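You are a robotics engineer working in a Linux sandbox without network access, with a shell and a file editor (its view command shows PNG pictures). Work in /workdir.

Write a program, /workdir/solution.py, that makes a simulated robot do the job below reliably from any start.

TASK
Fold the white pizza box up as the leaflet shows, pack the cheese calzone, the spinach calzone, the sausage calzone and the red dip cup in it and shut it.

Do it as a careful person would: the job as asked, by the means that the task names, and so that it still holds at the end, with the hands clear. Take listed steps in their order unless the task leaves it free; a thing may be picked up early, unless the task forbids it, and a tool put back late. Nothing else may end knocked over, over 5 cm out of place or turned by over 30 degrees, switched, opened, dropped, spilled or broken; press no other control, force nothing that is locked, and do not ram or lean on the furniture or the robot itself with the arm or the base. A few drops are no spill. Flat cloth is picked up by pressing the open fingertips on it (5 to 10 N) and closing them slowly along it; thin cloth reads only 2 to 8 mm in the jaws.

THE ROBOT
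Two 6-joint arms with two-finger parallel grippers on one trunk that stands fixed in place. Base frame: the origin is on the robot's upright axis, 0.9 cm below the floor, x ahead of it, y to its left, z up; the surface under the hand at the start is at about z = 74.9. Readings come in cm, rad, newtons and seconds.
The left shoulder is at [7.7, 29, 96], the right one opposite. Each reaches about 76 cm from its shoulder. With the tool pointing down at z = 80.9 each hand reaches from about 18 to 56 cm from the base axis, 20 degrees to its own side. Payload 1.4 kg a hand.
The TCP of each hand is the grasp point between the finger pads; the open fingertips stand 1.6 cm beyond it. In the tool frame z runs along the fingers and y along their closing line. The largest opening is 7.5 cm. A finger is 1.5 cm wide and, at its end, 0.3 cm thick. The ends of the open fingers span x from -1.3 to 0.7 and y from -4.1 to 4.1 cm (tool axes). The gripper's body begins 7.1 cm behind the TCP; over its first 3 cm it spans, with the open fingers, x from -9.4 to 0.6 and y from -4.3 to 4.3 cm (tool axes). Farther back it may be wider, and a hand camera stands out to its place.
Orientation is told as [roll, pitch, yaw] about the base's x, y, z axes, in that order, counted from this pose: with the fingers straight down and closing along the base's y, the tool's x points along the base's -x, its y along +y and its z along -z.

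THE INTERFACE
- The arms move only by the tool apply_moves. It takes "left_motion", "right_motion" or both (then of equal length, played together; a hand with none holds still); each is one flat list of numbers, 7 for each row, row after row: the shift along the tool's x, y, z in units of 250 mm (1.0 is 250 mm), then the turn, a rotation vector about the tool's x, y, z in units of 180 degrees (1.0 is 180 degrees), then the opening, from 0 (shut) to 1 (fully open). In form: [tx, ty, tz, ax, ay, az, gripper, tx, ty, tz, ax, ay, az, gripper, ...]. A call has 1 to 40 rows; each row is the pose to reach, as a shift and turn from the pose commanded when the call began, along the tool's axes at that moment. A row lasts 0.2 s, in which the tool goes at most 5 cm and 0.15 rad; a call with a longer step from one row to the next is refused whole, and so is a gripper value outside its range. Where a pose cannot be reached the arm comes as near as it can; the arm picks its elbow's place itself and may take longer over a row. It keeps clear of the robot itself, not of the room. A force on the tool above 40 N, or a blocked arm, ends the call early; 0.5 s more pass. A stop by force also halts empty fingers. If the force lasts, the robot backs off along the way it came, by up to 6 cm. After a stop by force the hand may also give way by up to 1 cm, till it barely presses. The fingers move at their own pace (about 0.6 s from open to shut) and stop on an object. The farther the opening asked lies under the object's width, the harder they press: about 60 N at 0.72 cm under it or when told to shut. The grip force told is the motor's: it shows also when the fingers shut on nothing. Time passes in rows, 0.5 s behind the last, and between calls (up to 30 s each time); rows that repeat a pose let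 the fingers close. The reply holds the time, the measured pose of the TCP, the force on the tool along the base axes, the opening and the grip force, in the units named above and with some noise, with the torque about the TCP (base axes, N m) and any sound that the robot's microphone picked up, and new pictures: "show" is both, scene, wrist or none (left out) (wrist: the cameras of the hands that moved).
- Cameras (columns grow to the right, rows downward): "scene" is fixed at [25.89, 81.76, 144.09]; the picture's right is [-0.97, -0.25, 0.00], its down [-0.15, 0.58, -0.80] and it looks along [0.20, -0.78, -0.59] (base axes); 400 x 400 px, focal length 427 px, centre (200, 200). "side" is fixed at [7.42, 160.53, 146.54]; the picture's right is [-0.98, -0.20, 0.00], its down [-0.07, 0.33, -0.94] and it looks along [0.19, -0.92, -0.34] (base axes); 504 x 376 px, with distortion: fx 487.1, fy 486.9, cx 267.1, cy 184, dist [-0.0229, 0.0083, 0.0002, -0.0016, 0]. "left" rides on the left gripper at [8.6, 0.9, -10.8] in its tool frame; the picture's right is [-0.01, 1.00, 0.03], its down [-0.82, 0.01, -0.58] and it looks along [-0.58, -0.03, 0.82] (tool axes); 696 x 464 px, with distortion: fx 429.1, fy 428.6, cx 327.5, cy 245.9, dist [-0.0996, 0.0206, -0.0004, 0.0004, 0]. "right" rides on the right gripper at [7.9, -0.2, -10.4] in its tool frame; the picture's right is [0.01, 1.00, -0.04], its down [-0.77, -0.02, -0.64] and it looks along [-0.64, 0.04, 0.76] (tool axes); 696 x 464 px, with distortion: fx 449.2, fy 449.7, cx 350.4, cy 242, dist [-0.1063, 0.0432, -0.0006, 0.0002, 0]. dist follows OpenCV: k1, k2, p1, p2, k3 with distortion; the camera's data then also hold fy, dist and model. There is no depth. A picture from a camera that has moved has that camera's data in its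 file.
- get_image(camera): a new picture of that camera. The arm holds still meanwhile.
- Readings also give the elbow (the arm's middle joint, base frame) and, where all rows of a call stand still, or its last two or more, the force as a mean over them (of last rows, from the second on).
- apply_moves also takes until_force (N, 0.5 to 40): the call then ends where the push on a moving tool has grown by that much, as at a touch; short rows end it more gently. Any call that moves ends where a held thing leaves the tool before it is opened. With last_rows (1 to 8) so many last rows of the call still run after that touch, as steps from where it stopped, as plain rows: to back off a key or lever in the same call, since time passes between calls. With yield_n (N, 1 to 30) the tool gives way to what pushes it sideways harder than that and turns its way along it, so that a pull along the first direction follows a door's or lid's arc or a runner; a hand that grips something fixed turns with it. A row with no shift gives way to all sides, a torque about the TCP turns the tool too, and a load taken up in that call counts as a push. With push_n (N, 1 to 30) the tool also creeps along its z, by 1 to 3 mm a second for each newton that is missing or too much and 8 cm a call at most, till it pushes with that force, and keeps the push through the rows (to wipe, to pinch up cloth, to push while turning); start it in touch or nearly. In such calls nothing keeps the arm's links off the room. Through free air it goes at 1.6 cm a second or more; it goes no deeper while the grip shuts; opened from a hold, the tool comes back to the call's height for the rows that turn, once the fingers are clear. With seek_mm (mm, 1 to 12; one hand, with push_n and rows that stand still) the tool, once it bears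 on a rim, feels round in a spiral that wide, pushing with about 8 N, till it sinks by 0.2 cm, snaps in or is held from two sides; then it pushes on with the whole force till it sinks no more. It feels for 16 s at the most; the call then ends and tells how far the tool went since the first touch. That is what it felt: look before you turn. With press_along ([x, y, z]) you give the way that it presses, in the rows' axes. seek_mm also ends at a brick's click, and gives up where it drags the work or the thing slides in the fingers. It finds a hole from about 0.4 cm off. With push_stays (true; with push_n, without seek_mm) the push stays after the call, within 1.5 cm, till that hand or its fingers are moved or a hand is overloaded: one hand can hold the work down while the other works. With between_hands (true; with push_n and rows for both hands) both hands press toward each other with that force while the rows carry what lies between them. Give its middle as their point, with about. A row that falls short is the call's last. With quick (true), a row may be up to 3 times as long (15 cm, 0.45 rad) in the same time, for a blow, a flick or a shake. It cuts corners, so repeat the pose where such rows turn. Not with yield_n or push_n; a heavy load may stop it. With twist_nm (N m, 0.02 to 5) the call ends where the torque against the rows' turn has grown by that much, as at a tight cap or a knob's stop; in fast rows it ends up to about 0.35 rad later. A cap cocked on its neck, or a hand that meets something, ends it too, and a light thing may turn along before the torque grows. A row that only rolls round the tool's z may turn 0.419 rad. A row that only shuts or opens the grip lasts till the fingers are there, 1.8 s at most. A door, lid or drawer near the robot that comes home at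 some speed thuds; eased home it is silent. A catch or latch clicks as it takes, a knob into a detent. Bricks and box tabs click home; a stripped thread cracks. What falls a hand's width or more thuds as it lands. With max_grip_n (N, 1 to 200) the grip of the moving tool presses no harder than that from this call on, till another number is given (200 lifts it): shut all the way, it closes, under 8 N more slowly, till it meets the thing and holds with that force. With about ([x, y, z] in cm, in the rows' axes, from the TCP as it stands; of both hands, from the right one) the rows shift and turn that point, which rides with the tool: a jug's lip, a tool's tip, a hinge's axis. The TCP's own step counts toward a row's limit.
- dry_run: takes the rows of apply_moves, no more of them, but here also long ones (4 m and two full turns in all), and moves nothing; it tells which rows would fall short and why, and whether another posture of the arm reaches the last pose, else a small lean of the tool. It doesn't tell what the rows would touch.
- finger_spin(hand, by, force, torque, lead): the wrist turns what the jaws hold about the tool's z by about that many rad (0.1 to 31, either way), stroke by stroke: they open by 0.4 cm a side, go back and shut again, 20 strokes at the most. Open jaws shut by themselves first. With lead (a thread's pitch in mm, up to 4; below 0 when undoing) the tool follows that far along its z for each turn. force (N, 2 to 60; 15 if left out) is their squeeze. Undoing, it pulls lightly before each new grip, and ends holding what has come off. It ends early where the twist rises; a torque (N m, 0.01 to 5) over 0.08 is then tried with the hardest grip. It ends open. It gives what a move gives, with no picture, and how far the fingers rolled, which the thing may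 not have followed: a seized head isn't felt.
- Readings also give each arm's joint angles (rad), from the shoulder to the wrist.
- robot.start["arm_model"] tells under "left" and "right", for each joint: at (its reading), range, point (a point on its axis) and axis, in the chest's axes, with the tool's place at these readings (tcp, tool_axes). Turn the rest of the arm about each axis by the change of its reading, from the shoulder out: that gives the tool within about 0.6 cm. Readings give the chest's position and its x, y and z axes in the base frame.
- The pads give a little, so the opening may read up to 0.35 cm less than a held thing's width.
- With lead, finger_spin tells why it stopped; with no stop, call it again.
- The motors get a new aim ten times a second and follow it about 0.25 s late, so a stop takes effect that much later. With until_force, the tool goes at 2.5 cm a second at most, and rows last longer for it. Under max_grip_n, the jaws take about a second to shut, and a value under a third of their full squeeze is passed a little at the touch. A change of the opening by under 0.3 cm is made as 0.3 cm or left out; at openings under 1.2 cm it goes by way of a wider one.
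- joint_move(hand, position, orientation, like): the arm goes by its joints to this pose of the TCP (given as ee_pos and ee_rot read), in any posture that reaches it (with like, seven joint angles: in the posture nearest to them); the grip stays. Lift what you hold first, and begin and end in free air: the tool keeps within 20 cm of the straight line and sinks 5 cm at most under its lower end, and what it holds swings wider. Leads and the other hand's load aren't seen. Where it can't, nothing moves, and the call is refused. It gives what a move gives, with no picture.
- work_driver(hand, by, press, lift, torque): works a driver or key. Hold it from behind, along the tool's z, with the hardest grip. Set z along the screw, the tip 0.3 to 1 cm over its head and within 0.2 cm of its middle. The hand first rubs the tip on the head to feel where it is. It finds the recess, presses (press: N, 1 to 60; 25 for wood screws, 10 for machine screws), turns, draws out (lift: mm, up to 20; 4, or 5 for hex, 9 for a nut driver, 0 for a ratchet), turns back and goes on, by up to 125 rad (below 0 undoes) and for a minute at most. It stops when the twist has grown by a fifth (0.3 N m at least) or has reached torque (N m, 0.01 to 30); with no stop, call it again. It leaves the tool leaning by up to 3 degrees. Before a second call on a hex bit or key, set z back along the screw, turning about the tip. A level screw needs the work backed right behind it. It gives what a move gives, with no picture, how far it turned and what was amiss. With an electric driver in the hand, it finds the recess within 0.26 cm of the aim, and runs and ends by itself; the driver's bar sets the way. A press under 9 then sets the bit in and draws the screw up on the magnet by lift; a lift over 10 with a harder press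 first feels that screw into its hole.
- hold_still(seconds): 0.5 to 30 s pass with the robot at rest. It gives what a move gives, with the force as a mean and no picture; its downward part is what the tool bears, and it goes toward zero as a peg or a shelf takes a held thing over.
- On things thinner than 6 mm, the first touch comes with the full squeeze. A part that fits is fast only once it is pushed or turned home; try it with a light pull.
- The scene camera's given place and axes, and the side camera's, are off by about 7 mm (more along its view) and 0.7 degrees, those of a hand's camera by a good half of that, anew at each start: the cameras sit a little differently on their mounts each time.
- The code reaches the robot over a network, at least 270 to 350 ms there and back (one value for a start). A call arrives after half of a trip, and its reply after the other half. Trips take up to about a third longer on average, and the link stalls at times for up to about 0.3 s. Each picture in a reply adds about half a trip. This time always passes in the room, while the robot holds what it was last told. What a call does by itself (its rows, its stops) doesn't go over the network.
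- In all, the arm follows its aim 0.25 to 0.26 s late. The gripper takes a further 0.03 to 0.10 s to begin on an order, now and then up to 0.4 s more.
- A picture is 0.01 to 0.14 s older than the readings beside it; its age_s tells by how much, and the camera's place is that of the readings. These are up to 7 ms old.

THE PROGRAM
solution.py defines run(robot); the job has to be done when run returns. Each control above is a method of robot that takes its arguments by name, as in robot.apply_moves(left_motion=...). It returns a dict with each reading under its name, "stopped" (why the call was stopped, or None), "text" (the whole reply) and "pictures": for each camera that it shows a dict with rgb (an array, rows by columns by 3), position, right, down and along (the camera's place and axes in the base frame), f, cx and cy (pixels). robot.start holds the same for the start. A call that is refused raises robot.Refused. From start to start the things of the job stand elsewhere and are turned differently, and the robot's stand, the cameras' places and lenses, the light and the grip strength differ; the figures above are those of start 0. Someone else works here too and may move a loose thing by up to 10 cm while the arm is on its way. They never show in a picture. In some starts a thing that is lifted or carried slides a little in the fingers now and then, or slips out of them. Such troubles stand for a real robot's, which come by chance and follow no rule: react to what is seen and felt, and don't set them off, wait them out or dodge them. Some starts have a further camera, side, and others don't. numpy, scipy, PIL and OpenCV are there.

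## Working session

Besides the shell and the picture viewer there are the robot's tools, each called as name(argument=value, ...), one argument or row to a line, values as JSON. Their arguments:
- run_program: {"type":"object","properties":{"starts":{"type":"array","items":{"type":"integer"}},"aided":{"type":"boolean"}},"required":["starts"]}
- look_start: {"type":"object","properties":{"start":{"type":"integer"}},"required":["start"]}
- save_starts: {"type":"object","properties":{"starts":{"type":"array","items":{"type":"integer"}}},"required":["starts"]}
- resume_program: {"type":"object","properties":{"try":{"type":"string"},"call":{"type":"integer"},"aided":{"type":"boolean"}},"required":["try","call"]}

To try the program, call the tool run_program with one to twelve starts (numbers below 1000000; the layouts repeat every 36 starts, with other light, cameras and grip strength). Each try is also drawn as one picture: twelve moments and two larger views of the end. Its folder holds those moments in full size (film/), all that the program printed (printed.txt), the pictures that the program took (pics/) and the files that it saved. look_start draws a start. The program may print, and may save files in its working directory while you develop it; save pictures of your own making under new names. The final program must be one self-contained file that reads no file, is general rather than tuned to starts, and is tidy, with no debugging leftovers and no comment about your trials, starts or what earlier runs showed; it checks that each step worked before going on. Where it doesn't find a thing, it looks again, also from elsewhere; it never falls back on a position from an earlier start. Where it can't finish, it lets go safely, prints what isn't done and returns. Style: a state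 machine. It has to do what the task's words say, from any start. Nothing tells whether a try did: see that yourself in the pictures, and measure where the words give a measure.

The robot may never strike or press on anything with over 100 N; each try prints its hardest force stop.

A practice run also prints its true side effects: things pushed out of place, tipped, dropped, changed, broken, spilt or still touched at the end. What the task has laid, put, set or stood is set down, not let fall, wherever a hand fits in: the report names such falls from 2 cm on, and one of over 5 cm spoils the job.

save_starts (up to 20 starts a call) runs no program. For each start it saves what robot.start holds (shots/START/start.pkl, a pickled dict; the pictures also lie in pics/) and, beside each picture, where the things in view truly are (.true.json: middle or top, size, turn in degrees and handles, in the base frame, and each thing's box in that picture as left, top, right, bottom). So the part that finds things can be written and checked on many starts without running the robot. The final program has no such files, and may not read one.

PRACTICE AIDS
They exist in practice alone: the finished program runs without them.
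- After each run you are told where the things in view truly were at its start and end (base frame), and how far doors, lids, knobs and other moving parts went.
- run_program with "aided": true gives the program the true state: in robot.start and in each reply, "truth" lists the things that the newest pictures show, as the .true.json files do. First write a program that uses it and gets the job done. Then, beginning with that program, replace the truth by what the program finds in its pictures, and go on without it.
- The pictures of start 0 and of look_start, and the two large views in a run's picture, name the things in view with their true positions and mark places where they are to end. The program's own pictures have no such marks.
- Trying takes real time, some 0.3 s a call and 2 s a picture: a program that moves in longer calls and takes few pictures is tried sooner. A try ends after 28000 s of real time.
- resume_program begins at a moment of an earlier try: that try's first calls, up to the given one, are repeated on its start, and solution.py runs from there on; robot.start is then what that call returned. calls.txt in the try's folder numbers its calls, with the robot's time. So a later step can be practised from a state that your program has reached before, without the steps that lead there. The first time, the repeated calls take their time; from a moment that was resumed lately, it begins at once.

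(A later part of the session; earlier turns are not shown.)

```bash
cd /workdir && cat dev/cell.py dev/plan.py
```

```text
class Cell:
    """The robot and what it knows of the things before it."""

    def __init__(self, robot):
        self.robot = robot
        self.arms = {name: Arm(self, name) for name in SIDE}
        self.box = Belief({"scene": Errors(), **{name: arm.err for name, arm in self.arms.items()}})
        self.food, self.edges, self.upright, self.clicks = [], [], {}, 0
        self.tried = collections.defaultdict(list)
        # Until the leaflet has been seen, the hands keep out of all the room where it may stand.
        self.leaflet = (np.eye(4), (50, -50, 0), (100, 50, 101))
        self.take(robot.start)
        self.mounts = {shot.camera: shot.mount for shot in self.fresh}

    @property
    def B(self):
        return self.box.B

    @property
    def ang(self):
        return self.box.angles

    @property
    def table(self):
        return self.B[2, 3] - CARD / 2

    def call(self, control, **arguments):
        return self.take(getattr(self.robot, control)(**arguments))

    def take(self, reply):
        for arm in self.arms.values():
            arm.update(reply)
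        self.clicks += str(reply.get("heard")).count("click")
        self.fresh = [self.shot(p, c) for c, p in (reply.get("pictures") or {}).items() if c in self.box.errors]
        return reply

    def shot(self, picture, camera):
        shot = Shot(picture, camera, self.arms[camera].read if camera in SIDE else None)
        self.box.place(shot)
        for name, arm in self.arms.items():
            shot.hide(arm.spheres(), 0.4 if name == camera else 1.0)
        shot.hide_block(*TRUNK[0])
        return shot

    def snap(self, camera):
        self.call("get_image", camera=camera)
        return self.fresh[0]

    def study(self, shots=None):
        """Learns from the pictures that agree with the box as it is known; tells whether none disagreed."""
        return min(self.box.study(shot)[1] for shot in shots or self.fresh) >= 0

    def weigh(self, shots, T=None, angles=()):
        """The evidence of these pictures, and the sum of their verdicts, for the box lying about at T or having these angles."""
        trial = copy.deepcopy(self.box)
        trial.angles.update(angles)
        if T is not None:
            trial.B = T
            trial.loosen(2, 3)
        return np.sum([trial.study(copy.copy(shot)) for shot in shots], 0)

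    def find_box(self, shots, span, turn):
        """Searches one picture after the other for the box, till most of them agree on a place."""
        trials = [(*self.weigh(shots, self.B), self.B, shots)]
        for k, shot in enumerate(shots):
            if k and max(trials, key=lambda t: t[0])[1] > 0.6 * len(shots):
                break
            self.box.place(shot)
            order = shots[k:] + shots[:k]
            trials += [(*self.weigh(order, T), T, order) for T in search_box(shot, self.B, self.ang, span, turn)]
        evidence, _, T, order = max(trials, key=lambda t: t[0])
        if evidence < 50:
            raise Fault("the box is not in sight")
        self.box.B = T
        self.box.loosen(2, 3)
        self.study(order)

    def confirm_box(self):
        """Makes sure by the fresh pictures that the box still lies where the work was planned."""
        before, shots = self.B, self.fresh
        if not self.study():
            shots = [self.snap("scene")] + [s for s in shots if s.camera in SIDE]
            others = [T for T in search_box(shots[0], before, self.ang, 12.5, 30) if apart(T, before)[0] > 2]
            if any(self.weigh(shots, T)[0] > self.weigh(shots, before)[0] for T in others):
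                raise Fault("the box has moved")
            self.box.loosen(1.5, 3)
            self.study(shots)
        if apart(before, self.B)[0] > 3.5:
            raise Fault("the box has moved")

    def choose(self, guesses, shots=None):
        """Takes that guess at some crease angles which the pictures bear out best, and refines it."""
        shots = shots or self.fresh
        self.box.doubt.update(dict.fromkeys(guesses[0], 5.0))
        best = max(guesses, key=lambda guess: self.weigh(shots, angles=guess)[0])
        self.ang.update(best)
        self.study(shots)
        return best

    def measure(self, name, low, high, shots=None):
        """Finds the angle of a crease between these bounds."""
        self.choose([{name: a} for a in np.linspace(low, high, int((high - low) / 7) + 2)], shots)
        return self.ang[name]

    def map(self, shot):
        raised = [b for b in box_blocks(self.B, self.ang).values() if b[0][2, 2] < 0.95]
        self.box.place(shot)
        return Map(shot, self.table, raised + [self.leaflet])

    def watch(self, shots=None):
        """Keeps track of the food by these pictures."""
        for view in map(self.map, shots or self.fresh):
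            self.food = [f for f in self.food if not view.lacks(f)]
            for new in view.food():
                old = min((f for f in self.food if f.kind == new.kind), key=new.off, default=None)
                if not old or old.off(new) > 2.5 + max(old.doubt, new.doubt):
                    self.food += [new] * bool(self.inland(np.r_[new.place, 0]) > 0)
                    continue
                old.score += new.score
                if new.doubt < old.doubt or old.off(new) > 1 + 2.5 * new.doubt:
                    old.place, old.yaw, old.doubt = new.place, new.yaw, new.doubt
        self.food.sort(key=lambda f: -f.score)
        self.food = [f for kind, n in WANTED.items() for f in [g for g in self.food if g.kind == kind][:n]]

    def food_missing(self):
        return len(self.food) < sum(WANTED.values())

    def inland(self, P):
        """How far points lie inside the table's edges."""
        return np.min([apply(inv(T), P)[..., 0] for T in self.edges], 0)

    def fixed(self):
        return TRUNK + [self.leaflet]

    def gauge(self, arm, width):
        """A function that tells how far the arm, at given joint angles, stays from everything."""
        food = [(f.pose(self.table), (-4, -2.5, 0), (4, 2.5, 2.5)) for f in self.food]
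        blocks = Blocks(self.fixed() + food + list(box_blocks(self.B, self.ang).values()))
        other = arm.other.spheres()[SPARSE]

        def gap(q):
            S = arm_spheres(arm.chain, q, width)
            own = np.linalg.norm(S[..., -17:-16, :3] - S[..., -15:-3, :3], axis=-1) - S[..., -15:-3, 3] - 2
            laden = np.concatenate([S, moved(arm.chain.fk(q), arm.burden)], -2)
            return np.min([blocks.gap(laden), lowest(laden) - self.table,
                           gap_between(S[..., SPARSE, :], other) - 2, own.min(-1)], 0)

        return gap

    def park(self, *arms):
        for arm in arms:
            s = SIDE[arm.name]
            T = pose_of([27, 44 * s, 97], [0, -0.15, 0.5 * s])
            if apart(arm.pose(), T)[0] > 3:
                arm.go(T, 7.5)
Choice = collections.namedtuple("Choice", "score arm key poses spheres blockers")
Plan = collections.namedtuple("Plan", "score work help")
NO_PLAN = Plan(-9.0, None, None)
# Where the weight of the blank acts, in the box frame.
WEIGHT = np.array([0.0, 8.5, 0.0])
# Orientations of the hand, by (tilt, direction of the tilt, turn about the fingers).
STANCES = {(t, a, s): rot(rz(a * DEG) @ Y * t * DEG) @ rz(s * DEG) @ DOWN
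           for t in (0, 15, 30, 42) for a in range(0, 360, 45 if t else 360) for s in range(0, 360, 45)}


def upright(fore, flip):
    """Tool orientation in a crease's frame: closing across the crease, leaning along it."""
    return aim((0, 0, 0), (0, np.tan(fore * DEG), -1), (0, flip, 0))[:3, :3]


def corner(R, y=0.0):
    """The lower corner of a fingertip, in the tool frame."""
    return np.array([0.6 if R[2, 0] < 0 else -0.6, y, 1.55])


def placed(R, place, y=0.0):
    return frame(R, place - R @ corner(R, y))


def leaning(fore, flip, roll, place, finger=0.0):
    """Pose, in a crease's frame, with the fingertip that stands so far outward at a place; and that fingertip."""
    U = upright(fore, flip)
    R, y = bent(roll)[:3, :3] @ U, np.sign(U[0, 1]) * finger
    return placed(R, np.asarray(place, float), y), corner(R, y)


class Ways:
    """The ways in which a hand can do something: for each key a cost and the poses passed, at these openings."""

    def __init__(self, keys, cost, poses, widths, touching=(), margin=1.0):
        self.keys = list(keys)
        self.cost = np.array([cost(*key) for key in self.keys], float)
        self.poses = np.array([poses(*key) for key in self.keys])
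        self.widths, self.touching, self.margin = np.array(widths, float), touching, margin
        self.marks = []

    def resting(self, point, cost):
        """Adds a cost that depends on how far inside the table's edges a point of each way lies."""
        self.marks.append((np.array([point(*key) for key in self.keys]), cost))
        return self

    def rank(self, cell, arm, B, tried=()):
        """The choices that this arm has with the box at B, the best first. What was tried before counts less."""
        cost = self.cost + sum(more(cell.inland(apply(B, points))) for points, more in self.marks)
        for name, key in tried:
            cost = cost + 0.25 * (name == arm.name) * np.mean(np.array(self.keys) == np.array(key), 1) ** 2
        P = B @ self.poses
        Q = arm.chain.ik(P)[0]
        room = arm.chain.ik(arm.err.roughly_read(P, Q))[1].min(1)
        smooth = np.abs(np.diff(Q, axis=1)).max((1, 2), initial=0) < 2
        ease = np.minimum(room / 0.35, 1)
        fit = np.nonzero(smooth & (room > 0.06) & (ease - cost > -0.4))[0]
        if not len(fit):
            return []
        S = arm_spheres(arm.chain, Q[fit], self.widths)
        bulk, sparse, S = S[:, :, BULK], S[:, :, SPARSE], S.reshape(len(fit), -1, 4)
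        blocks = Blocks(cell.fixed() + [b for n, b in box_blocks(B, cell.ang).items()
                                        if n not in self.touching and b[0][2, 2] < 0.999])
        free = np.minimum((blocks.gap(bulk) - self.margin) / 2, (lowest(bulk) - cell.table - 0.6) / 1.2).min(1)
        low = S[..., 2] - S[..., 3] < cell.table + 4
        hit = np.zeros((len(fit), len(cell.food)), bool)
        for k, food in enumerate(cell.food):
            hit[np.nonzero(low)[0][gap_between(S[low][:, None], food.spheres(cell.table)) < self.margin], k] = True
        score = np.minimum(ease[fit], free) - cost[fit] - 0.25 * hit.sum(1)
        return [Choice(score[k], arm, self.keys[fit[k]], self.poses[fit[k]], sparse[k],
                       list(itertools.compress(cell.food, hit[k]))) for k in np.argsort(-score) if free[k] > 0]

    def best(self, cell, *arms):
        choices = [choice for arm in arms for choice in self.rank(cell, arm, cell.B)[:1]]
        return max(choices, key=lambda choice: choice.score, default=None)


@functools.cache
def holds(*ys):
    """The ways to hold the blank down with shut fingers."""
    return Ways([(x, y, *stance) for x in (-6, 0, 6) for y in ys for stance in STANCES],
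                lambda x, y, tilt, *_: 0.004 * tilt,
                lambda x, y, *stance: [placed(STANCES[stance], np.array([x, y, z])) for z in (CARD / 2, 6)],
                0).resting(lambda x, y, *_: (x, y, 0), lambda inland: 9 * (inland < 2))


def press(arm, T, force):
    """Lowers the fingertips to the pose T and presses them down."""
    arm.line([above(T, 1), T, above(T, -0.4)], step=1.2)
    arm.bear(-force * Z)


class Step:
    """A piece of work on the box, by one hand (ways) and perhaps with the help of the other (helps)."""

    ways = helps = None
    STATION = (40.5, 15, 177)

    def __init__(self, cell, name):
        self.cell, self.name, self.C = cell, name, crease(name, cell.ang)
        self.tried = cell.tried[type(self).__name__, name]

    @property
    def H(self):
        """The frame of the crease, in the base frame."""
        return self.cell.B @ self.C

    def mismatch(self, key, places):
        """The cost of the helping hand being at these places while the other works in this way."""
        return 0.0

    def plan(self, B, least=-1.0):
        """The best plan with the box at B, if its score is over the least."""
        best = NO_PLAN
        for arm in self.cell.arms.values():
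            works = [w for w in self.ways.rank(self.cell, arm, B, self.tried)[:60] if w.score > max(least, best.score)]
            if works and not self.helps:
                best = Plan(works[0].score, works[0], None)
            helps = self.helps.rank(self.cell, arm.other, B) if works and self.helps else []
            if not helps:
                continue
            scores = np.array([h.score for h in helps])
            places, spheres = np.array([h.poses[0, :3, 3] for h in helps]), np.array([h.spheres[0] for h in helps])
            for work in works:
                both = np.minimum(scores, work.score) - self.mismatch(work.key, places)
                fit = np.nonzero(both > max(least, best.score + 0.02))[0]
                if len(fit):
                    gap = gap_between(spheres[fit], work.spheres.reshape(-1, 4))
                    both = np.where(gap > 4, np.minimum(both[fit], (gap - 4) / 4), -9)
                    k = (both + 0.001 * np.minimum(gap, 20)).argmax()
                    best = max(best, Plan(both[k], work, helps[fit[k]]), key=lambda plan: plan.score)
        return best

    def perform(self, plan):
        arm = plan.work.arm
        self.tried.append((arm.name, plan.work.key))
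        if plan.help:
            self.cell.park(arm)
            self.hold(plan.help)
        else:
            self.cell.park(arm.other)
        self.work(arm, plan.work.key, plan)

    def hold(self, choice):
        """The helping hand presses the blank down."""
        self.approach(choice.arm, choice.poses[1], 0)
        press(choice.arm, self.cell.B @ choice.poses[0], 20)
        self.cell.box.loosen(0.3, 0.5)

    def approach(self, arm, pose, width):
        """Goes to a pose over the box and checks there that it has not moved."""
        arm.go(self.cell.B @ pose, width, show="wrist")
        self.cell.confirm_box()

    def review(self, shots=None):
        """Finds out how far the work has got."""
        self.cell.measure(self.name, 0, 115, shots)


def gripping(cell, wall, fore, flip, u):
    """Pose (box frame) of the hand that holds a raised wall from above."""
    place = (-0.34, u, 3.1) if wall == "front" else (0, u, 2.5)
    return crease(wall, cell.ang) @ bent(0 if wall == "front" else -3) @ leaning(fore, flip, 0, place)[0]


def handles(cell):
    return [n for n in ("side+", "side-") if cell.ang[n] > 55] + ["front"] * bool(cell.ang["rim"] > 75)


class Move(Step):
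    """Slides the box toward a place by one of its raised walls. The grip also stands a leaning side upright."""

    def __init__(self, cell, wall, target):
        super().__init__(cell, wall)
        self.way = way = inv(cell.B) @ target

        def poses(fore, flip, u, share):
            return [above(between(np.eye(4), way, t * share), z) @ gripping(cell, wall, fore, flip, u)
                    for t, z in ((0, 6), (0, 0), (0.5, 0), (1, 0), (1, 6))]

        self.ways = Ways(itertools.product(range(-40, 41, 10), (1, -1), (0, -3, 3), (1, 0.5)),
                         lambda fore, flip, u, share: 0.005 * abs(fore) + 0.02 * abs(u) + 1.2 * (1 - share),
                         poses, 4.5, PANELS)

    def work(self, arm, key, plan):
        cell, (hover, grip) = self.cell, plan.work.poses[:2]
        self.approach(arm, hover, 5)
        arm.line(cell.B @ grip, step=1)
        arm.settle(0.4)
        arm.jaws(0, 6, max_grip_n=35)
        if arm.width < 0.08:
            raise Fault("the wall is not between the fingers")
        start, end = cell.B, between(cell.B, cell.B @ self.way, key[3])
        arm.line([above(between(start, end, t), 0.7) @ grip for t in np.linspace(0, 1, 6)] + [end @ grip], 1, 0.04)
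        for food in cell.food:
            if in_box(cell, food):
                food.put(end @ inv(start) @ food.pose(0))
        cell.box.B = end
        cell.box.loosen(1.5, 4)
        arm.jaws(4, max_grip_n=200)
        arm.rise(7, show="wrist")
        shots = cell.fresh
        self.review([cell.snap("scene")] + shots)

    def review(self, shots=None):
        if "side" in self.name:
            self.cell.upright[self.name] = self.cell.measure(self.name, 62, 92, shots)
        else:
            self.cell.study(shots)


class Drag(Step):
    """Slides the blank toward a place, without turning it, by the fingertips pressed on it."""

    def __init__(self, cell, target):
        super().__init__(cell, "back")
        way = apply(inv(cell.B) @ target, WEIGHT) - WEIGHT
        self.along = unit(way + 1e-6)
        self.way = way + 0.8 * self.along

        def cost(x, y, tilt, turn):
            arm = (x, y, 0) - WEIGHT
            return 0.06 * abs(cross(arm, self.along)[2]) - 0.01 * min(arm @ self.along, 0) + 0.004 * abs(tilt)

        def poses(x, y, tilt, turn):
            return [placed(rz(turn * DEG) @ rot(Y * tilt * DEG) @ DOWN, (x, y, z) + t * self.way)
                    for t, z in ((0, 6), (0, CARD / 2), (1, CARD / 2), (1, 6))]

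        self.ways = Ways(itertools.product((0, -5, 5), (-2, 3, 8, 13, 19), range(-30, 31, 15), range(0, 360, 45)),
                         cost, poses, 7.5)
        for t in (0, 1):
            self.ways.resting(lambda x, y, *_: (x, y, 0) + t * self.way, lambda inland: 9 * (inland < 5))

    def work(self, arm, key, plan):
        cell = self.cell
        self.approach(arm, plan.work.poses[0], 7.5)
        press(arm, cell.B @ plan.work.poses[1], 14)
        start, R = arm.pose(), cell.B[:3, :3]
        arm.nudge(R @ self.way, 0.8, push=R @ self.along * 6 - 14 * Z, loose=True)
        cell.box.B = shift(*(arm.pose() - start)[:3, 3] * (1, 1, 0) - R @ self.along * 0.8) @ cell.B
        cell.box.loosen(1.5, 5)
        arm.rise(8, show="both")
        cell.confirm_box()

    def review(self, shots=None):
        """No crease is worked on."""


def in_box(cell, food):
    return np.abs(apply(inv(cell.B), np.r_[food.place, 0])[:2]).max() < 10


def outline_spheres(angles):
    """Small spheres along the edges of all panels, in the box frame."""
    rims = {n: np.r_[rim_points(PANELS[n][3], 2.5)[0], PANELS[n][3]] for n in PANELS}
    P = np.vstack([apply(T, np.c_[rims[n], np.zeros(len(rims[n]))]) for n, T in unfold(angles).items()])
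    return np.c_[P, np.full(len(P), 0.1)]


def stations(cell, ideal):
    """Poses at which the box could be worked on, as (cost, pose, food in the way), the cheapest first."""
    s = -np.sign(cell.B[0, 0])
    x, y, yaw = ideal[0], s * ideal[1], 90 + s * (ideal[2] - 90)

    def price(B):
        return 0.012 * np.hypot(B[0, 3] - x, B[1, 3] - y) + 0.006 * abs(wrap(yaw_of(B) - yaw * DEG)) / DEG

    yield price(cell.B), cell.B, []
    outline = outline_spheres(cell.ang)
    fixed, loose = Blocks(cell.fixed()), [f for f in cell.food if not in_box(cell, f)]
    turns = {k: yaw + 8 * k for k in range(-5, 6)} if handles(cell) else {0: yaw_of(cell.B) / DEG}
    grid = [level(x + 2.5 * i, y + 3 * j, turns[k], cell.B[2, 3])
            for i, j, k in itertools.product(range(-4, 7), range(-5, 6), turns)
            if max(abs(i), abs(j), abs(k)) < 2 or (i + j + k) % 2 == 0]
    for B in sorted(grid, key=price):
        if cell.inland(apply(B, [WEIGHT, (0, 0, 0)])).min() < 6:
            continue
        swept = moved(np.array([between(cell.B, B, t) for t in np.linspace(0, 1, 9)]), outline)
        gaps = [fixed.gap(swept) - 1] + [gap_between(swept, f.spheres(cell.table)) for f in loose]
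        close = [(gap[1:] < min(1.5, gap[0] - 0.2)).any() for gap in gaps]
        if not close[0]:
            yield price(B) + 0.15, B, list(itertools.compress(loose, close[1:]))


def best_station(cell, step, plan):
    """Where to do a step that has this plan where the box is, and what food is in the way there."""
    best, budget = (-np.inf, None, None), 60
    for cost, B, blockers in stations(cell, step.STATION):
        if 0.6 - cost < best[0] or budget == 0:
            break
        cost += 0.12 * len(blockers)
        if 0.6 - cost > best[0]:
            there = plan if B is cell.B else step.plan(B, max(best[0] + cost, -1))
            budget -= best[0] > -np.inf
            if there.work and min(there.score, 0.6) - cost > best[0]:
                best = (min(there.score, 0.6) - cost, B, blockers + there.work.blockers)
    if best[1] is None:
        raise Fault(f"the {step.name} is out of reach")
    return best[1:]
```

```bash
cd /workdir && cat dev/job.py dev/lid.py
```

```text
def view(cell, arm, point, distance, unlike=()):
    """A picture of a point from about this far, from as steeply above as the arm can; unlike those from other poses."""
    mount = cell.mounts[arm.name]
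    sight = unit(mount[:3, :3] @ (0, -0.22, 1))

    def cost(*stance):
        R = STANCES[stance]
        return 0.6 * np.arccos(-R[2] @ sight) + sum(max(0, np.sum(R * T[:3, :3]) - 1) / 4 for T in unlike)

    def poses(*stance):
        R = STANCES[stance]
        return [inv(cell.B) @ frame(R, point - R @ (mount[:3, 3] + distance * sight))]

    choice = Ways(STANCES, cost, poses, 7.5, margin=2).best(cell, arm)
    if choice:
        arm.go(cell.B @ choice.poses[0], 7.5, show="wrist")
    return cell.fresh if choice else []


def overview(cell, point, distance, count=1):
    """Pictures of a point by both hands in turn."""
    shots = []
    for arm in cell.arms.values():
        cell.park(arm.other)
        for _ in range(count):
            shots += view(cell, arm, point, distance, [s.read for s in shots if s.camera == arm.name])
    return shots


def look_round(cell, aside=0.0):
    """Pictures of all of the table that the hands can reach."""
    shots = []
    for arm in cell.arms.values():
        cell.park(arm.other)
        for x, y, distance in ((32, 12, 45), (66, 4, 55), (58, 42, 48), (36, 52, 45)):
            shots += view(cell, arm, np.array([x + aside / 2, (y + aside) * SIDE[arm.name], cell.table]), distance)
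        cell.park(arm)
    return shots + [cell.snap("scene")]


def calibrate(cell, arm, shots):
    """Learns the errors of an arm, its camera and its fingers from views of the blank with the hand turned all ways."""
    shots = [s for s in shots if s.camera == arm.name]
    cell.park(arm.other)
    for k, (height, turns) in enumerate(((15, (0, 180)), (11, (90, 270)), (12, (45, 135, 225, 315)),
                                         (5, (0, 180)), (5, (90, 270)))):
        choice = Ways(itertools.product((0, 15), turns, (-8, 12, 20) if k < 3 else (0, 5)),
                      lambda tilt, turn, y: 0.01 * tilt + 0.01 * abs(y - 3),
                      lambda tilt, turn, y: [placed(rot(Y * -tilt * DEG) @ rz(turn * DEG) @ DOWN, np.array([0, y, height]))],
                      7.5).best(cell, arm)
        if choice:
            arm.go(cell.B @ choice.poses[0], 7.5, show="wrist")
            shots += cell.fresh
            cell.confirm_box()
        offset = tool_offset(shots) if k >= 2 else None
        if offset is not None:
            arm.offset = offset
            return


def release(cell, arm):
    """Sets down or lets go what the hand holds and lifts it clear; each move is made as far as it will go."""
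    with contextlib.suppress(Fault):
        if len(arm.burden) and arm.width > 3:
            arm.nudge(-Z * (lowest(moved(arm.pose(), arm.burden)) - cell.table - CARD), 0.8, loose=True)
        arm.bear((0, 0, 0), rows=2)
    arm.burden = arm.burden[:0]
    with contextlib.suppress(Fault):
        arm.jaws(min(7.5, arm.width + 1.5 * (arm.width > 0.08)), max_grip_n=200, loose=True)
    away = unit((arm.pose() - arm.other.pose())[:3, 3] * (1, 1, 0))
    for aside in (0 * away, 3 * away, 3 * X, 3 * Y * SIDE[arm.name]):
        height = lowest(arm.spheres()) - cell.table
        if height < 8:
            with contextlib.suppress(Fault):
                arm.rise(10 - height, aside)


def release_both(cell):
    """Frees the hands, the upper one first, as the lower one may be holding the blank in place."""
    arms = sorted(cell.arms.values(), key=lambda arm: -arm.pose()[2, 3])
    for arm in arms:
        release(cell, arm)
    for arm in arms:
        with contextlib.suppress(cell.robot.Refused):
            arm.resync()


def easiest(steps):
    """The step that is done best where the box lies, and its plan."""
    return max(((step, step.plan(step.cell.B)) for step in steps), key=lambda pair: pair[1].score, default=(None, NO_PLAN))


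class State(enum.Enum):
    SURVEY = "find the box"
    SIDES = "fold the sides up"
    EARS = "fold the ears in"
    FRONT = "roll the front wall over the ears"
    FLAPS = "fold the lid's wings and flap"
    PACK = "pack the food"
    SHUT = "shut the lid"
    CHECK = "check the shut box"
    FIND_FOOD = "look for the food"
    RECOVER = "let go and look again"
    GIVE_UP = "give up"
    DONE = "done"


class Job:
    """The state machine. A visit to a state does one piece of what the measured box still lacks."""

    STAGES = list(State)[:8]
    VISITS = {State.SURVEY: 4, State.SIDES: 28, State.EARS: 28, State.FRONT: 10, State.FLAPS: 32, State.PACK: 28,
              State.SHUT: 16, State.CHECK: 5, State.FIND_FOOD: 12, State.RECOVER: 40, State.GIVE_UP: 1}
    # How far each panel is bent so that it springs back to about upright, and the least angle that will do.
    BENDS = {"side": (164, 79), "front ear": (138, 66), "back ear": (165, 84), "wing": (170, 80), "flap": (153, 68)}

    def __init__(self, robot):
        self.cell = Cell(robot)
        self.first = self.cell.fresh
        self.state = self.stage = State.SURVEY
        self.visits = collections.Counter()
        self.step, self.trouble = None, "it did not work in several tries"

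    def run(self):
        while self.state is not State.DONE:
            self.state = self.visit(self.state)

    def visit(self, state):
        self.visits[state] += 1
        if state in self.STAGES:
            self.stage, self.step = state, None
        if self.visits[state] > self.VISITS[state]:
            return State.GIVE_UP
        try:
            return getattr(self, state.name.lower())()
        except (Fault, self.cell.robot.Refused) as fault:
            self.trouble = str(fault)
            return State.RECOVER

    def survey(self):
        cell = self.cell
        shots = look_round(cell, 4 * (self.visits[State.SURVEY] - 1))
        middle = sorted(shots[:-1], key=lambda s: abs(s.on_level(s.size / 2, cell.table)[0, 1]))[:4]
        cell.find_box(shots[-1:] + middle + self.first, 26, 180)
        blank = [(T, low - 0.8, high + 0.8) for T, low, high in box_blocks(cell.B, cell.ang).values()]
        shots, self.first = self.first + shots, []
        for arm in (None, *cell.arms.values()):
            if arm:
                calibrate(cell, arm, shots)
            for shot in shots:
                cell.box.place(shot)
            *cell.edges, foot = find_edges([Map(shot, cell.table, blank) for shot in shots], cell.B[:2, 3])
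            cell.leaflet = (above(foot, cell.table), (0, -22, 0), (20, 22, 27))
        cell.watch(shots)
        return State.SIDES

    def find_food(self):
        self.cell.watch(look_round(self.cell, (0, 7, -7)[self.visits[State.FIND_FOOD] % 3]))
        return self.stage

    def lacking(self, *kinds):
        """The next step for each panel of these kinds that does not stand yet."""
        cell, steps = self.cell, []
        for name in PANELS:
            kind = name.rstrip("+-")
            if kind not in kinds:
                continue
            bend = Ear if "ear" in kind else Sweep
            (top, least), tries = self.BENDS[kind], min(len(cell.tried[bend.__name__, name]), 3)
            if cell.ang[name] < 8 and bend is Sweep:
                steps.append(Pinch(cell, name))
            elif cell.ang[name] < least - 5 * max(tries - 1, 0):
                steps.append(bend(cell, name, min(top + 4 * tries, 172)))
        return steps

    def advance(self, steps):
        """Does the easiest of the steps, or the next thing that brings the box to a place where it can be done."""
        cell = self.cell
        if cell.food_missing():
            return State.FIND_FOOD
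        step, plan = easiest(steps)
        station, blockers = best_station(cell, step, plan)
        if blockers:
            return self.carry([Carry(cell, blockers[0], aside_targets(cell, blockers[0], station))])
        if station is not cell.B:
            step, plan = easiest([Move(cell, wall, station) for wall in handles(cell)])
            if not plan.work:
                step, plan = easiest([Drag(cell, station)])
            if not plan.work:
                raise Fault("the box cannot be moved")
        self.step = step
        step.perform(plan)
        return self.stage

    def carry(self, carries):
        self.step = max(carries, key=lambda carry: carry.score)
        if not self.step.choice:
            raise Fault(f"a {self.step.food.kind} is out of reach")
        self.step.perform()
        return self.stage

    def sides(self):
        steps = self.lacking("side")
        return self.advance(steps) if steps else State.EARS

    def ears(self):
        # The inner wall's edge is lifted first: afterwards the ears would be in the hand's way.
        flat = self.cell.ang["inner"] + self.cell.ang["rim"] < 8
        steps = [Pinch(self.cell, "inner")] if flat else self.lacking("front ear", "back ear")
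        return self.advance(steps) if steps else State.FRONT

    def front(self):
        cell = self.cell
        if "front" in handles(cell):
            return State.FLAPS
        # The ears of a side that leans outward stand too high for the inner wall.
        low = [name for name in ("side+", "side-") if cell.ang[name] < min(81, cell.upright.get(name, 90) - 4)]
        return self.advance([Move(cell, name, cell.B) for name in low] or [Roll(cell)])

    def flaps(self):
        steps = self.lacking("wing") or self.lacking("flap")
        return self.advance(steps) if steps else State.PACK

    def pack(self):
        cell = self.cell
        if cell.food_missing():
            return State.FIND_FOOD
        loose = [food for food in cell.food if not packed(cell, food)]
        if not loose:
            return State.SHUT
        carries = [Carry(cell, food, slot_targets(cell, food)) for food in loose]
        if max(carry.score for carry in carries) < 0.3:
            on_lid = [f for f in loose if np.linalg.norm(f.place - apply(cell.B, (0, 23, 0))[:2]) < 8]
            carries += [Carry(cell, food, [(cost + 0.3, T) for cost, T in lid_targets()]) for food in loose if not on_lid]
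        return self.carry(carries)

    def shut(self):
        cell = self.cell
        if cell.ang["lid"] > 84:
            return State.CHECK
        return self.advance([ShutLid(cell) if lid_slope(cell) > 10 else LiftLid(cell)])

    def check(self):
        cell = self.cell
        cell.box.loosen(1, 2)
        ShutLid(cell).review(overview(cell, apply(cell.B, (0, -8, 5)), 36))
        cell.park(*cell.arms.values())
        return State.DONE if cell.ang["lid"] > 84 else State.SHUT

    def recover(self):
        cell = self.cell
        release_both(cell)
        if self.stage is not State.SURVEY:
            shots = overview(cell, apply(cell.B, (0, 5, 0)), 44)
            cell.park(*cell.arms.values())
            shots.insert(0, cell.snap("scene"))
            cell.find_box(shots, 15, 45)
            if self.step:
                self.step.review(shots)
            if self.stage not in (State.SHUT, State.CHECK):
                cell.watch(shots)
        return self.stage

    def give_up(self):
        try:
            release_both(self.cell)
            self.cell.park(*self.cell.arms.values())
        except (Fault, self.cell.robot.Refused) as fault:
            print(f"The hands could not be drawn clear: {fault}")
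        left = ", ".join(stage.value for stage in self.STAGES[self.STAGES.index(self.stage):])
        print(f"Not done: {left}. Last trouble: {self.trouble}.")
        return State.DONE


def run(robot):
    Job(robot).run()
class LidStep(Step):
    """Work on the lid, while the other hand holds the box by its front wall."""

    STATION = (40, 7, 178)

    def __init__(self, cell):
        super().__init__(cell, "back")
        self.helps = Ways(itertools.product(range(-40, 41, 10), (1, -1)), lambda fore, flip: 0.005 * abs(fore),
                          self.helping, 4, PANELS)

    def helping(self, fore, flip):
        return [above(gripping(self.cell, "front", fore, flip, 0), z) for z in (0, 6)]

    def hold(self, choice):
        arm = choice.arm
        self.approach(arm, choice.poses[-1], 4)
        arm.line(self.cell.B @ choice.poses[-2], step=1)
        arm.settle(0.3)
        arm.jaws(0, 6, max_grip_n=20)
        if not 0.4 < arm.width < 1.8:
            raise Fault("the front wall is not between the fingers")
        self.cell.box.loosen(0.4, 1.5)


class LiftLid(LidStep):
    """Lifts the lid and the back wall by a wing, so that they stay high enough for a hand to get under them."""

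    def __init__(self, cell):
        super().__init__(cell)
        self.ways = Ways(itertools.product((1, -1), (29, 26), (1, -1), (-20, 0), (0, 10, 20)),
                         lambda wing, y, flip, first, last: 0.02 * (29 - y) + 0.005 * (first - last + 40),
                         lambda *key: [above(self.pose(key, 0), 5)] + [self.pose(key, a) for a in (0, 22, 50)], 3.5, PANELS)

    def pose(self, key, angle):
        name = "wing+" if key[0] > 0 else "wing-"
        place = apply(unfold({"back": angle, name: 92})[name], (12.1 * key[0], key[1], 0))
        lean = np.interp(angle, (0, 50), key[3:])
        return aim(place, (0, np.tan(lean * DEG), -1), (0, key[2], 0), np.array([0, 0, 0.8]))

    def work(self, arm, key, plan):
        cell = self.cell
        self.approach(arm, above(self.pose(key, lid_slope(cell)), 5), 3.5)
        start = lid_slope(cell)
        arm.line(cell.B @ self.pose(key, start), step=1)
        arm.settle(0.3)
        arm.jaws(0, 6, max_grip_n=8)
        if arm.width < 0.08:
            raise Fault("the wing is not between the fingers")
        for a, b in ((start, 50), (50, 30)):
            arm.line([cell.B @ self.pose(key, x) for x in np.linspace(a, b, 10)[1:]], step=2.5, loose=True)
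        arm.jaws(3.5, max_grip_n=200)
        arm.rise(0, -6 * arm.pose()[:3, 2], show="wrist")
        self.review()
        arm.other.jaws(4, max_grip_n=200)
        arm.other.rise(6)

    def review(self, shots=None):
        self.cell.box.doubt["lid"] = 4
        self.cell.measure("back", 0, 35, shots)


def lid_slope(cell):
    return max(cell.ang["back"] + 0.75 * cell.ang["lid"], 0)


class ShutLid(LidStep):
    """Swings the lid over with shut fingers, tucks its flap in with the other hand and presses it home."""

    SHUT = {"back": 88.0, "lid": 90.0}

    def __init__(self, cell):
        super().__init__(cell)
        self.start = start = float(np.clip(lid_slope(cell), 15, 45))

        def poses(*key):
            return [above(self.pose(key, a, out), z) for a, out, z in
                    ((start, 4, 5), (start, 4, 0), (60, 0, 0), (100, 0, 0), (140, 0, 0), (183, 0, 0))]

        self.ways = Ways(itertools.product(range(-30, 31, 10), (1, -1), (-4, 0, 4), (13, 11.5, 10)),
                         lambda fore, flip, u, reach: 0.004 * abs(fore) + 0.02 * abs(u) + 0.03 * (13 - reach),
                         poses, 0, PANELS)

    def helping(self, fore, flip):
        return [self.tucking(fore, flip, out) for out in (-0.2, 4)] + super().helping(fore, flip)

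    def tucking(self, fore, flip, out):
        return crease("front") @ leaning(fore, flip, -40, (out, 0, 6.4))[0]

    def pose(self, key, angle, out=0.0):
        lean, back = np.interp(angle, (100, 180), (40, 15)), min(0.66 * angle, 90)
        P, reach = bent(back) @ shift(5.3, 0, 0) @ bent(angle - back), np.interp(angle, (70, 110), (15.8, key[3]))
        p = apply(P, (reach, 0, -0.3))
        if angle < 95 - lean:
            edge, along = apply(P, (20.3, 0, -0.3)), bent(95 - lean)[:3, 0]
            p = edge - along * min(20.3 - reach, edge[2] / along[2] - 1)
        return self.C @ leaning(key[0], key[1], -lean, p + (out, key[2], 0))[0]

    def follow(self, arm, key, start, end, **options):
        angles = np.linspace(start, end, int(abs(end - start) / 5) + 2)[1:]
        arm.line([self.cell.B @ self.pose(key, a) for a in angles], **{"step": 2.5, **options})

    def work(self, arm, key, plan):
        cell, helper = self.cell, arm.other
        tucked, ready = plan.help.poses[:2]
        self.approach(arm, plan.work.poses[0], 0)
        arm.line([cell.B @ self.pose(key, self.start, out) for out in (4, 0)])
        self.follow(arm, key, self.start, 135)
        helper.jaws(4, max_grip_n=200)
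        helper.line([above(helper.pose(), 3), shift(*3 * Z - 7 * cell.B[:3, 1]) @ helper.pose()])
        helper.line(cell.B @ ready, width=0)
        helper.settle(0.3)
        self.follow(arm, key, 135, 167)
        cell.ang.update(back=90, lid=75)
        arm.bear(-3 * Z, rows=2)
        helper.line(cell.B @ tucked, step=0.5)
        self.follow(arm, key, 170, 174, step=0.4, push=-3 * Z)
        helper.line(cell.B @ ready)
        for angle in (177, 180, 183):
            arm.accept()
            self.follow(arm, key, angle - 3, angle, step=0.4, push=-4 * Z)
        arm.bear(-15 * Z)
        down = apply(inv(cell.B) @ arm.pose(), TIP)[2] < 6.4
        arm.accept()
        self.follow(arm, key, 180, 140)
        cell.ang.update(self.SHUT if down else {"back": 84, "lid": 62})

    def review(self, shots=None):
        guesses = [(0, 0), (20, 0), (35, 5), (50, 15), (65, 30), (80, 45), (84, 62), (88, 76)]
        self.cell.choose([self.SHUT] + [dict(zip(self.SHUT, guess)) for guess in guesses], shots)
```

```bash
cd /workdir && cat dev/pack.py dev/dev.py dev/x3.py; cat ln; cat tools/lg.py; ls runs | tail -30
```

```text
# Places in the box (x, y, turn). At each, the inner finger comes down beside the end of the one before it.
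SLOTS = [(-3.1, -5.0, 0), (5.1, -3.1, 90), (3.1, 5.5, 180), (-5.1, 3.3, 270)]


@functools.cache
def grasps(kind):
    """Poses of the hand in the frame of a piece of food, with their costs."""
    if kind == "cup":
        choices = itertools.product(range(0, 360, 20), [0], range(-45, 41, 5), (0, -5, 5), [0])
    else:
        choices = itertools.product((0, 180), (0, -12, 12, -24, 24), range(-45, 41, 5), (0, -5, 5), (0, -1.5, 1.5))
    out, hand = {}, hand_spheres(7.5)
    for turn, skew, tilt, cant, along in choices:
        R = rz((turn + skew) * DEG) @ rot(X * cant * DEG) @ rot(Y * tilt * DEG) @ DOWN
        low = hand[:, :3] @ R[2] - hand[:, 3]
        if low[hand[:, 2] < -2.5].min() > low.min() + 0.4:
            T = frame(R, (along - 0.9 * R[0, 2], -0.9 * R[1, 2], 0.3 - low.min()))
            out[turn, skew, tilt, cant, along] = T, 0.012 * abs(skew) + 0.004 * abs(tilt) + 0.05 * abs(cant) + 0.1 * abs(along)
    return out


def slot_of(cell, food):
    """The nearest place in the box, and how far off it the food lies."""
    off = np.linalg.norm(np.array(SLOTS)[:, :2] - apply(inv(cell.B), np.r_[food.place, 0])[:2], axis=1)
    return off.argmin(), off.min()


def packed(cell, food):
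    """Whether a piece of food lies in the box, clear of where the lid's wings and flap come down."""
    S = moved(inv(cell.B), food.spheres(0))
    return (np.abs(S[:, :2] - (0, 0.3)).max(1) + S[:, 3]).max() < 9.4


def slot_targets(cell, food):
    """The free places in the box, as (cost, pose in the box frame)."""
    taken = {slot_of(cell, f)[0] for f in cell.food if f is not food and in_box(cell, f)}
    if food.kind == "cup":
        return [(0, level(*slot, CARD / 2) @ level(-2, 0, turn))
                for k, slot in enumerate(SLOTS) if k not in taken for turn in range(0, 360, 30)]
    return [((0.1 + 0.15 * flipped) * ((k + 1) % 4 not in taken), level(*slot, CARD / 2) @ level(0, 0, 180 * flipped))
            for k, slot in enumerate(SLOTS) if k not in taken for flipped in (0, 1)]


def lid_targets():
    """Places on the open lid, where food can be taken up again with another grasp or by the other hand."""
    return [(0.001 * abs(turn % 180 - 90), level(0, y, turn, CARD / 2)) for y in (21, 25) for turn in range(0, 360, 30)]


def aside_targets(cell, food, station):
    """Free places on the table, out of the way of the box as it goes to a station and is worked on there."""
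    swept = moved(np.array([between(cell.B, station, t) for t in (0, 0.5, 1)]), outline_spheres({})).reshape(-1, 4)
    others = np.vstack([f.spheres(cell.table) for f in cell.food if f is not food] + [swept[:1]])
    poses = np.array([level(x, y, turn, cell.table) for x in range(24, 60, 3) for y in range(-51, 61, 3)
                      for turn in range(0, 180, 30) if np.hypot(*food.place - (x, y)) < 45])
    S = moved(poses, BODY[food.kind][::2])
    on_blank = Blocks(list(box_blocks(station, {}).values()) + list(box_blocks(cell.B, {}).values())).gap(S)
    free = np.min([on_blank - 3, gap_between(S, swept) - 2, gap_between(S, others) - 3,
                   Blocks([cell.leaflet]).gap(S) - 8, cell.inland(S[..., :3]).min(1) - 4], 0)
    reach = np.min([np.linalg.norm(poses[:, :2, 3] - arm.chain.base[:2], axis=1) for arm in cell.arms.values()], 0)
    cost = 0.04 * np.maximum(8 - on_blank, 0) + 0.03 * np.maximum(np.abs(reach - 37) - 7, 0)
    cost += 0.002 * np.linalg.norm(poses[:, :2, 3] - food.place, axis=1)
    return [(cost[k], inv(cell.B) @ poses[k] @ level(0, 0, turn))
            for k in [k for k in np.argsort(cost) if free[k] > 0][:90] for turn in (0, 180)]


class Carry:
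    """Takes a piece of food to the best of some targets, each given as (cost, pose in the box frame)."""

    LOOK = shift(3, 0, -9)

    def __init__(self, cell, food, targets):
        self.cell, self.food, self.targets = cell, food, targets
        self.tried = cell.tried[food]
        self.score, self.choice = -9.0, None
        self.plan(cell.arms.values())

    def plan(self, arms):
        cell, table, self.score, self.choice = copy.copy(self.cell), grasps(self.food.kind), -9.0, None
        cell.food = [f for f in cell.food if f is not self.food]
        source = inv(cell.B) @ self.food.pose(cell.table)
        picks = Ways(table, lambda *key: table[key][1],
                     lambda *key: [source @ T for T in (table[key][0] @ self.LOOK, table[key][0], above(table[key][0], 8))],
                     7.5, margin=-0.5 if in_box(cell, self.food) else 0.3)
        for arm in arms if self.targets else ():
            found = {pick.key: pick for pick in picks.rank(cell, arm, cell.B, self.tried) if not pick.blockers}
            found = dict(itertools.islice(found.items(), 2000 // len(self.targets) + 1))
            puts = found and Ways([(*key, n) for key in found for n in range(len(self.targets))],
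                                  lambda *key: 1 - found[key[:-1]].score + self.targets[key[-1]][0],
                                  lambda *key: [above(self.targets[key[-1]][1], z) @ table[key[:-1]][0] for z in (8, 0)],
                                  6, margin=-1).rank(cell, arm, cell.B)
            if puts and puts[0].score > self.score:
                self.score, self.choice = puts[0].score, puts[0]

    def perform(self):
        cell, food, arm = self.cell, self.food, self.choice.arm
        cell.park(arm.other)
        grasp, expected = grasps(food.kind)[self.choice.key[:-1]][0], food.pose(cell.table)
        arm.go(expected @ grasp @ self.LOOK, 7.5, show="wrist")
        food.doubt += 1
        cell.watch()
        if food.kind == "cup":
            food.yaw = yaw_of(expected)
        distance, angle = apart(food.pose(cell.table), expected)
        if food in cell.food and distance < 2 and angle < 0.2:
            self.tried.append((arm.name, self.choice.key[:-1]))
            self.put(arm, self.pick(arm, grasp))

    def pick(self, arm, grasp):
        """Takes the food low down with a light grip; gives the hand's pose in the food's frame."""
        cell, food = self.cell, self.food
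        T = food.pose(cell.table) @ grasp
        arm.line(above(T, 3.2))
        arm.settle(0.2)
        arm.line(above(T, 0.3), step=0.8)
        arm.settle(0.2)
        touch_down(arm, T, TIP)
        floor = lowest(moved(arm.pose(), finger_spheres(7.5))) + 0.1
        arm.line(food.pose(floor) @ grasp)
        arm.jaws(0, 8, max_grip_n=4)
        if not 3.2 < arm.width < 6.3:
            raise Fault(f"the {food.kind} is not between the fingers")
        held = inv(food.pose(floor)) @ arm.pose()
        held[:2, 3] += held[:2, 1] * ((grasp - held)[:2, 3] @ held[:2, 1])
        cell.food.remove(food)
        arm.burden = moved(inv(held), BODY[food.kind])
        arm.line(above(T, 8), step=1)
        return held

    def put(self, arm, held):
        cell, food, target = self.cell, self.food, self.targets[self.choice.key[-1]][1]
        arm.go(cell.B @ above(target, 8) @ held)
        arm.settle(0.4)
        arm.line(cell.B @ target @ held, step=0.8)
        arm.settle(0.3, 2)
        arm.jaws(min(7.5, arm.width + 1.2), max_grip_n=200, loose=True)
        food.put(arm.pose() @ inv(held))
        cell.food.append(food)
        arm.burden = arm.burden[:0]
        self.tried.clear()
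        arm.rise(9, show="wrist")
        cell.watch()

    def review(self, shots=None):
        """No crease is worked on."""
# ---- development only ----
import pickle as _pk, time as _time, sys as _sys, base64 as _b64, zlib as _zl
TRUE = {'right side': 'side+', 'left side': 'side-', 'front wall': 'front', 'wall top': 'rim', 'inner wall': 'inner', 'back wall': 'back', 'lid': 'lid', 'lid flap': 'flap',
        'right lid wing': 'wing+', 'left lid wing': 'wing-', 'right front ear': 'front ear+', 'left front ear': 'front ear-', 'right back ear': 'back ear+', 'left back ear': 'back ear-'}
MOCK = False; ECHO = False; STOP = globals().get('STOP'); BLOB = globals().get('BLOB'); MAXFAULT = globals().get('MAXFAULT', 6)
def short(n): return n.replace('front ear', 'fe').replace('back ear', 'be').replace('side', 's').replace('wing', 'w')
def fmt(k): return ','.join(f'{v:g}' for v in k)


class Logged:
    def __init__(s, robot):
        s._r = robot; s.start = robot.start; s.Refused = robot.Refused; s.log = []; s.n = 0; s.lines = []; s.tru = dict.fromkeys(PANELS, 0.0); s.food = {}; s.b = None; s.peak = {}
        s._add('start', {}, robot.start)
    def _add(s, name, kw, o):
        d = {k: v for k, v in o.items() if k not in ('pictures',)}; d['pictures'] = {}
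        for c, p in (o.get('pictures') or {}).items():
            if not MOCK: p = dict(p); p['png'] = cv2.imencode('.png', p.pop('rgb')[:, :, ::-1])[1]; d['pictures'][c] = p
        f = _sys._getframe(2); names = []
        while f and f.f_code.co_name != 'visit': names.append(f.f_code.co_name); f = f.f_back
        s.log.append(dict(n=s.n, call=name, kw=kw, out=d, tag='<'.join(n for n in names if n not in ('call', 'send', 'advance', 'perform', 'g', 'wrapped'))[:60]))
        T = {t['name']: t for t in o.get('truth', [])}
        for k, v in TRUE.items():
            if 'white pizza box ' + k in T: s.tru[v] = T['white pizza box ' + k]['now']; s.peak[v] = max(s.peak.get(v, 0), s.tru[v])
        s.food.update({n: t for n, t in T.items() if 'calzone' in n or 'dip cup' in n}); s.b = T.get('white pizza box', s.b)
        if o.get('heard'): s.say('  heard', o['heard'])
    def say(s, *a):
        s.lines.append(f'[{s.n}] ' + ' '.join(map(str, a)))
        if ECHO: print(s.lines[-1], flush=True)
    def __getattr__(s, name):
        f = getattr(s._r, name)
        def g(**kw):
            o = f(**kw); s.n += 1; s._add(name, kw, o); return o
        return g


def patch(cls, name):
    def deco(g):
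        f = getattr(cls, name)
        def wrapped(*a, **k): return g(f, *a, **k)
        setattr(cls, name, wrapped)
    return deco


def who(c): return f'{c.arm.name[0]}({fmt(c.key)})' if c else ''


@patch(Step, 'perform')
def g(f, s, plan):
    R.peak = {}; R.notes = []; n0 = R.n
    try: f(s, plan)
    finally:
        c = s.cell; names = family('front') + ['side+', 'side-', 'front ear+', 'front ear-'] if isinstance(s, Roll) else family('back') + ['back ear+', 'back ear-'] if s.name == 'back' else family(s.name)[:2] + [PANELS[s.name][0]] * ('ear' in s.name or s.name == 'inner')
        R.say(f'{n0}', type(s).__name__, short(s.name), who(plan.work), who(plan.help), f'v{plan.score:.2f}', *R.notes, f'^{R.peak.get(s.name, 0):.0f}', *[f'{short(n)}={R.tru[n]:.0f}({c.ang[n]:.0f})' for n in names],
              f'| {c.B[0, 3]:.1f} {c.B[1, 3]:.1f} {yaw_of(c.B) / DEG % 360:.0f}', *([f"e{R.b['centre'][0] - c.B[0, 3]:.1f},{R.b['centre'][1] - c.B[1, 3]:.1f},{wrap(R.b['yaw'] * DEG - yaw_of(c.B)) / DEG:.0f}"] if R.b and not MOCK else []))


@patch(Fold, 'swing')
def g(f, s, *a, **k):
    n = R.n; r = f(s, *a, **k); R.notes.append(f'sw{r:.0f}/{R.n - n}'); return r


@patch(Carry, 'pick')
def g(f, s, arm, grasp):
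    r = f(s, arm, grasp); R.notes.append(f'w{arm.width} d{(r - grasp)[:3, 3].round(1)}'); return r


@patch(Carry, 'perform')
def g(f, s):
    R.notes = []; n0 = R.n; p = s.food.place
    try: f(s)
    finally:
        T = s.targets[s.choice.key[-1]][1]; t = min(R.food.values(), key=lambda t: np.linalg.norm(s.food.place - t['centre'][:2]), default=None)
        R.say(n0, 'Carry', s.food.kind, p.round(), who(s.choice), f'v{s.score:.2f} to {T[:2, 3].round(1)}{yaw_of(T) / DEG:.0f}', *R.notes, 'seen', apply(inv(s.cell.B), np.r_[s.food.place, 0])[:2].round(1), f'{s.food.doubt:.1f}',
              *(['true', apply(inv(level(*R.b['centre'][:2], R.b['yaw'], R.b['centre'][2])), t['centre']).round(1), t['tilt']] if t and not MOCK else []))


@patch(Belief, 'study')
def g(f, s, shot):
    r = f(s, shot)
    if r[1] < 0 and s is J.cell.box: R.say('  disagrees', shot.camera, round(r[0]))
    return r


def dumps(j):
    c = j.cell; d = {k: v for k, v in c.__dict__.items() if k not in ('robot', 'arms', 'box', 'fresh', 'food', 'tried')}
    K = {k: v for k, v in c.box.__dict__.items() if k != 'errors'}; K['P'] = np.linalg.cholesky(K['P'] + 1e-9 * np.eye(len(K['P']))).astype(np.float32)
    return _zl.compress(_pk.dumps(({n: {k: v for k, v in a.__dict__.items() if k not in ('cell', 'chain', 'err')} for n, a in c.arms.items()}, {n: e.weights for n, e in c.box.errors.items()}, K, d,
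                                   [f.__dict__ for f in c.food], {k: v for k, v in c.tried.items() if isinstance(k, tuple)}, j.state.name, j.stage.name, R.n)))


def loads(j, blob):
    c = j.cell; A, E, K, d, F, tried, state, stage, R.n = _pk.loads(_zl.decompress(blob)); c.__dict__.update(d); L = K['P'].astype(float); K['P'] = L @ L.T; c.box.__dict__.update(K)
    for n in A: c.arms[n].__dict__.update(A[n])
    for n in E: c.box.errors[n].weights = E[n]
    c.food = [Food.__new__(Food) for _ in F]
    for f, v in zip(c.food, F): f.__dict__.update(v)
    c.tried.update(tried); j.state, j.stage, j.first = State[state], State[stage], []


@patch(Job, 'visit')
def g(f, j, state):
    if not MOCK: R.log[-1]['state'] = dumps(j)
    if state.name == STOP or j.visits[State.RECOVER] >= MAXFAULT: return State.DONE
    t = _time.process_time(); nxt = f(j, state); c = j.cell
    if nxt is State.RECOVER: R.say('FAULT', state.name, j.trouble[:110])
    elif state in (State.SURVEY, State.RECOVER, State.FIND_FOOD, State.CHECK):
        R.say(state.name, f'{c.B[:3, 3].round(1)} {yaw_of(c.B) / DEG % 360:.0f}', R.b and (R.b['centre'], R.b['yaw']), f'inland {c.edges and c.inland(c.B[:3, 3]).round(1)}', *[f'{x.kind[:2]}{x.place.round()}' for x in c.food],
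              *([a.offset[:3, 3].round(1) for a in c.arms.values()] if state is State.SURVEY else [f'{short(n)}={R.tru[n]:.0f}({a:.0f})' for n, a in c.ang.items() if abs(a - R.tru[n]) > 8 or state is State.CHECK and n in ('lid', 'back')] * (not MOCK)))
    if _time.process_time() - t > 25: R.say('  slow', round(_time.process_time() - t))
    return nxt


def run(robot):
    import traceback
    global R, J
    R = Logged(robot); t = _time.process_time(); J = None
    try:
        J = Job(R)
        if BLOB and robot.start['clock'] > 0: loads(J, _b64.b64decode(BLOB[min(BLOB, key=lambda t: abs(t - robot.start['clock']))]))
        globals().get('main', Job.run)(J)
    except Exception:
        R.say('ERROR', *[l + '\n' for l in traceback.format_exc().split('\n') if l.strip(' ~^')][-9:])
    R.say('END', J and J.stage.name, 'faults', J and J.visits[State.RECOVER], 'cpu', round(_time.process_time() - t))
    if not MOCK: _pk.dump(R.log, open('log.pkl', 'wb')); open('notes.txt', 'w').write('\n'.join(R.lines) + '\n'); print(R.lines[-1])
MAXFAULT = 3
Job.VISITS[State.FRONT] = 5
#!/bin/bash
# ./ln RUN [grep] : notes
for d in /workdir/runs/$1*; do echo "== ${d##*/}"; grep -E "${2:-.}" $d/notes.txt | cut -c1-${3:-190}; done
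"""python3 tools/lg.py RUN a b [panel or thing ...]: hand in the (believed at step start) box frame, true box shift"""
import pickle,glob,sys,numpy as np,zlib
for m in 'head kin cam box solid see'.split(): exec(open(f'/workdir/dev/{m}.py').read())
TRUE=eval(open('/workdir/dev/dev.py').read().split('TRUE = ')[1].split('}')[0]+'}')
d=glob.glob(f'/workdir/runs/{sys.argv[1]}*')[0]; L=pickle.load(open(d+'/log.pkl','rb')); tru={}; b=None
ch={h:Chain(h,pickle.load(open('/workdir/shots/18/start.pkl','rb'))['arm_model'][h]) for h in SIDE}; er={h:Errors(ch[h]) for h in SIDE}; st=None
f=lambda v,n=1:','.join(f'{x:.{n}f}' for x in v)
for e in L:
    o=e['out']
    for t in o.get('truth',[]):
        n=t['name'].replace('white pizza box ','')
        if n=='white pizza box': b=level(*t['centre'][:2],t['yaw'],t['centre'][2]); tilt=t['tilt']
        else: tru[TRUE.get(n,n.split()[0])]=t
    if st and int(sys.argv[2])<=e['n']<=int(sys.argv[3]):
        A,E,K=pickle.loads(zlib.decompress(st))[:3]
        for h in [k[:-7] for k in e['kw'] if 'motion' in k]:
            er[h].weights=E[h]; T=inv(K['B'])@er[h].true(pose_of(o[h+'_ee_pos'],o[h+'_ee_rot']))@A[h]['offset']; M=inv(b0)@b
            print(e['n'],h[0],'<'.join(e['tag'].split('<')[:2])[:18],f(apply(T,TIP)),'F',f(K['B'][:3,:3].T@o[h+'_contact_force'],0),f"w{o[h+'_grip_width']} g{o[h+'_gripper_force']:.0f}",'box',f(M[:2,3]),f'{yaw_of(M)/DEG:.0f}',f't{tilt}'*(tilt>0),
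                  *['-' if n not in tru else f"{tru[n]['now']:.0f}" if 'now' in tru[n] else f(apply(inv(b),tru[n]['centre']))+f"/{tru[n]['yaw']:.0f}/{tru[n]['tilt']}" for n in sys.argv[4:]],(o['stopped'] or '')[:70])
    if 'state' in e: st=e['state']; b0=b
064_start57
064_start63
064_start65
064_start70
064_start71
065_start37
065_start40
065_start43
065_start57
065_start65
066_start43
066_start57
067_start37
067_start43
067_start57
067_start65
068_start11
068_start18
068_start25
069_start18
070_start11
070_start25
070_start37
070_start65
071_start17
072_start18
072_start22
072_start26
073_start22
074_start22
```

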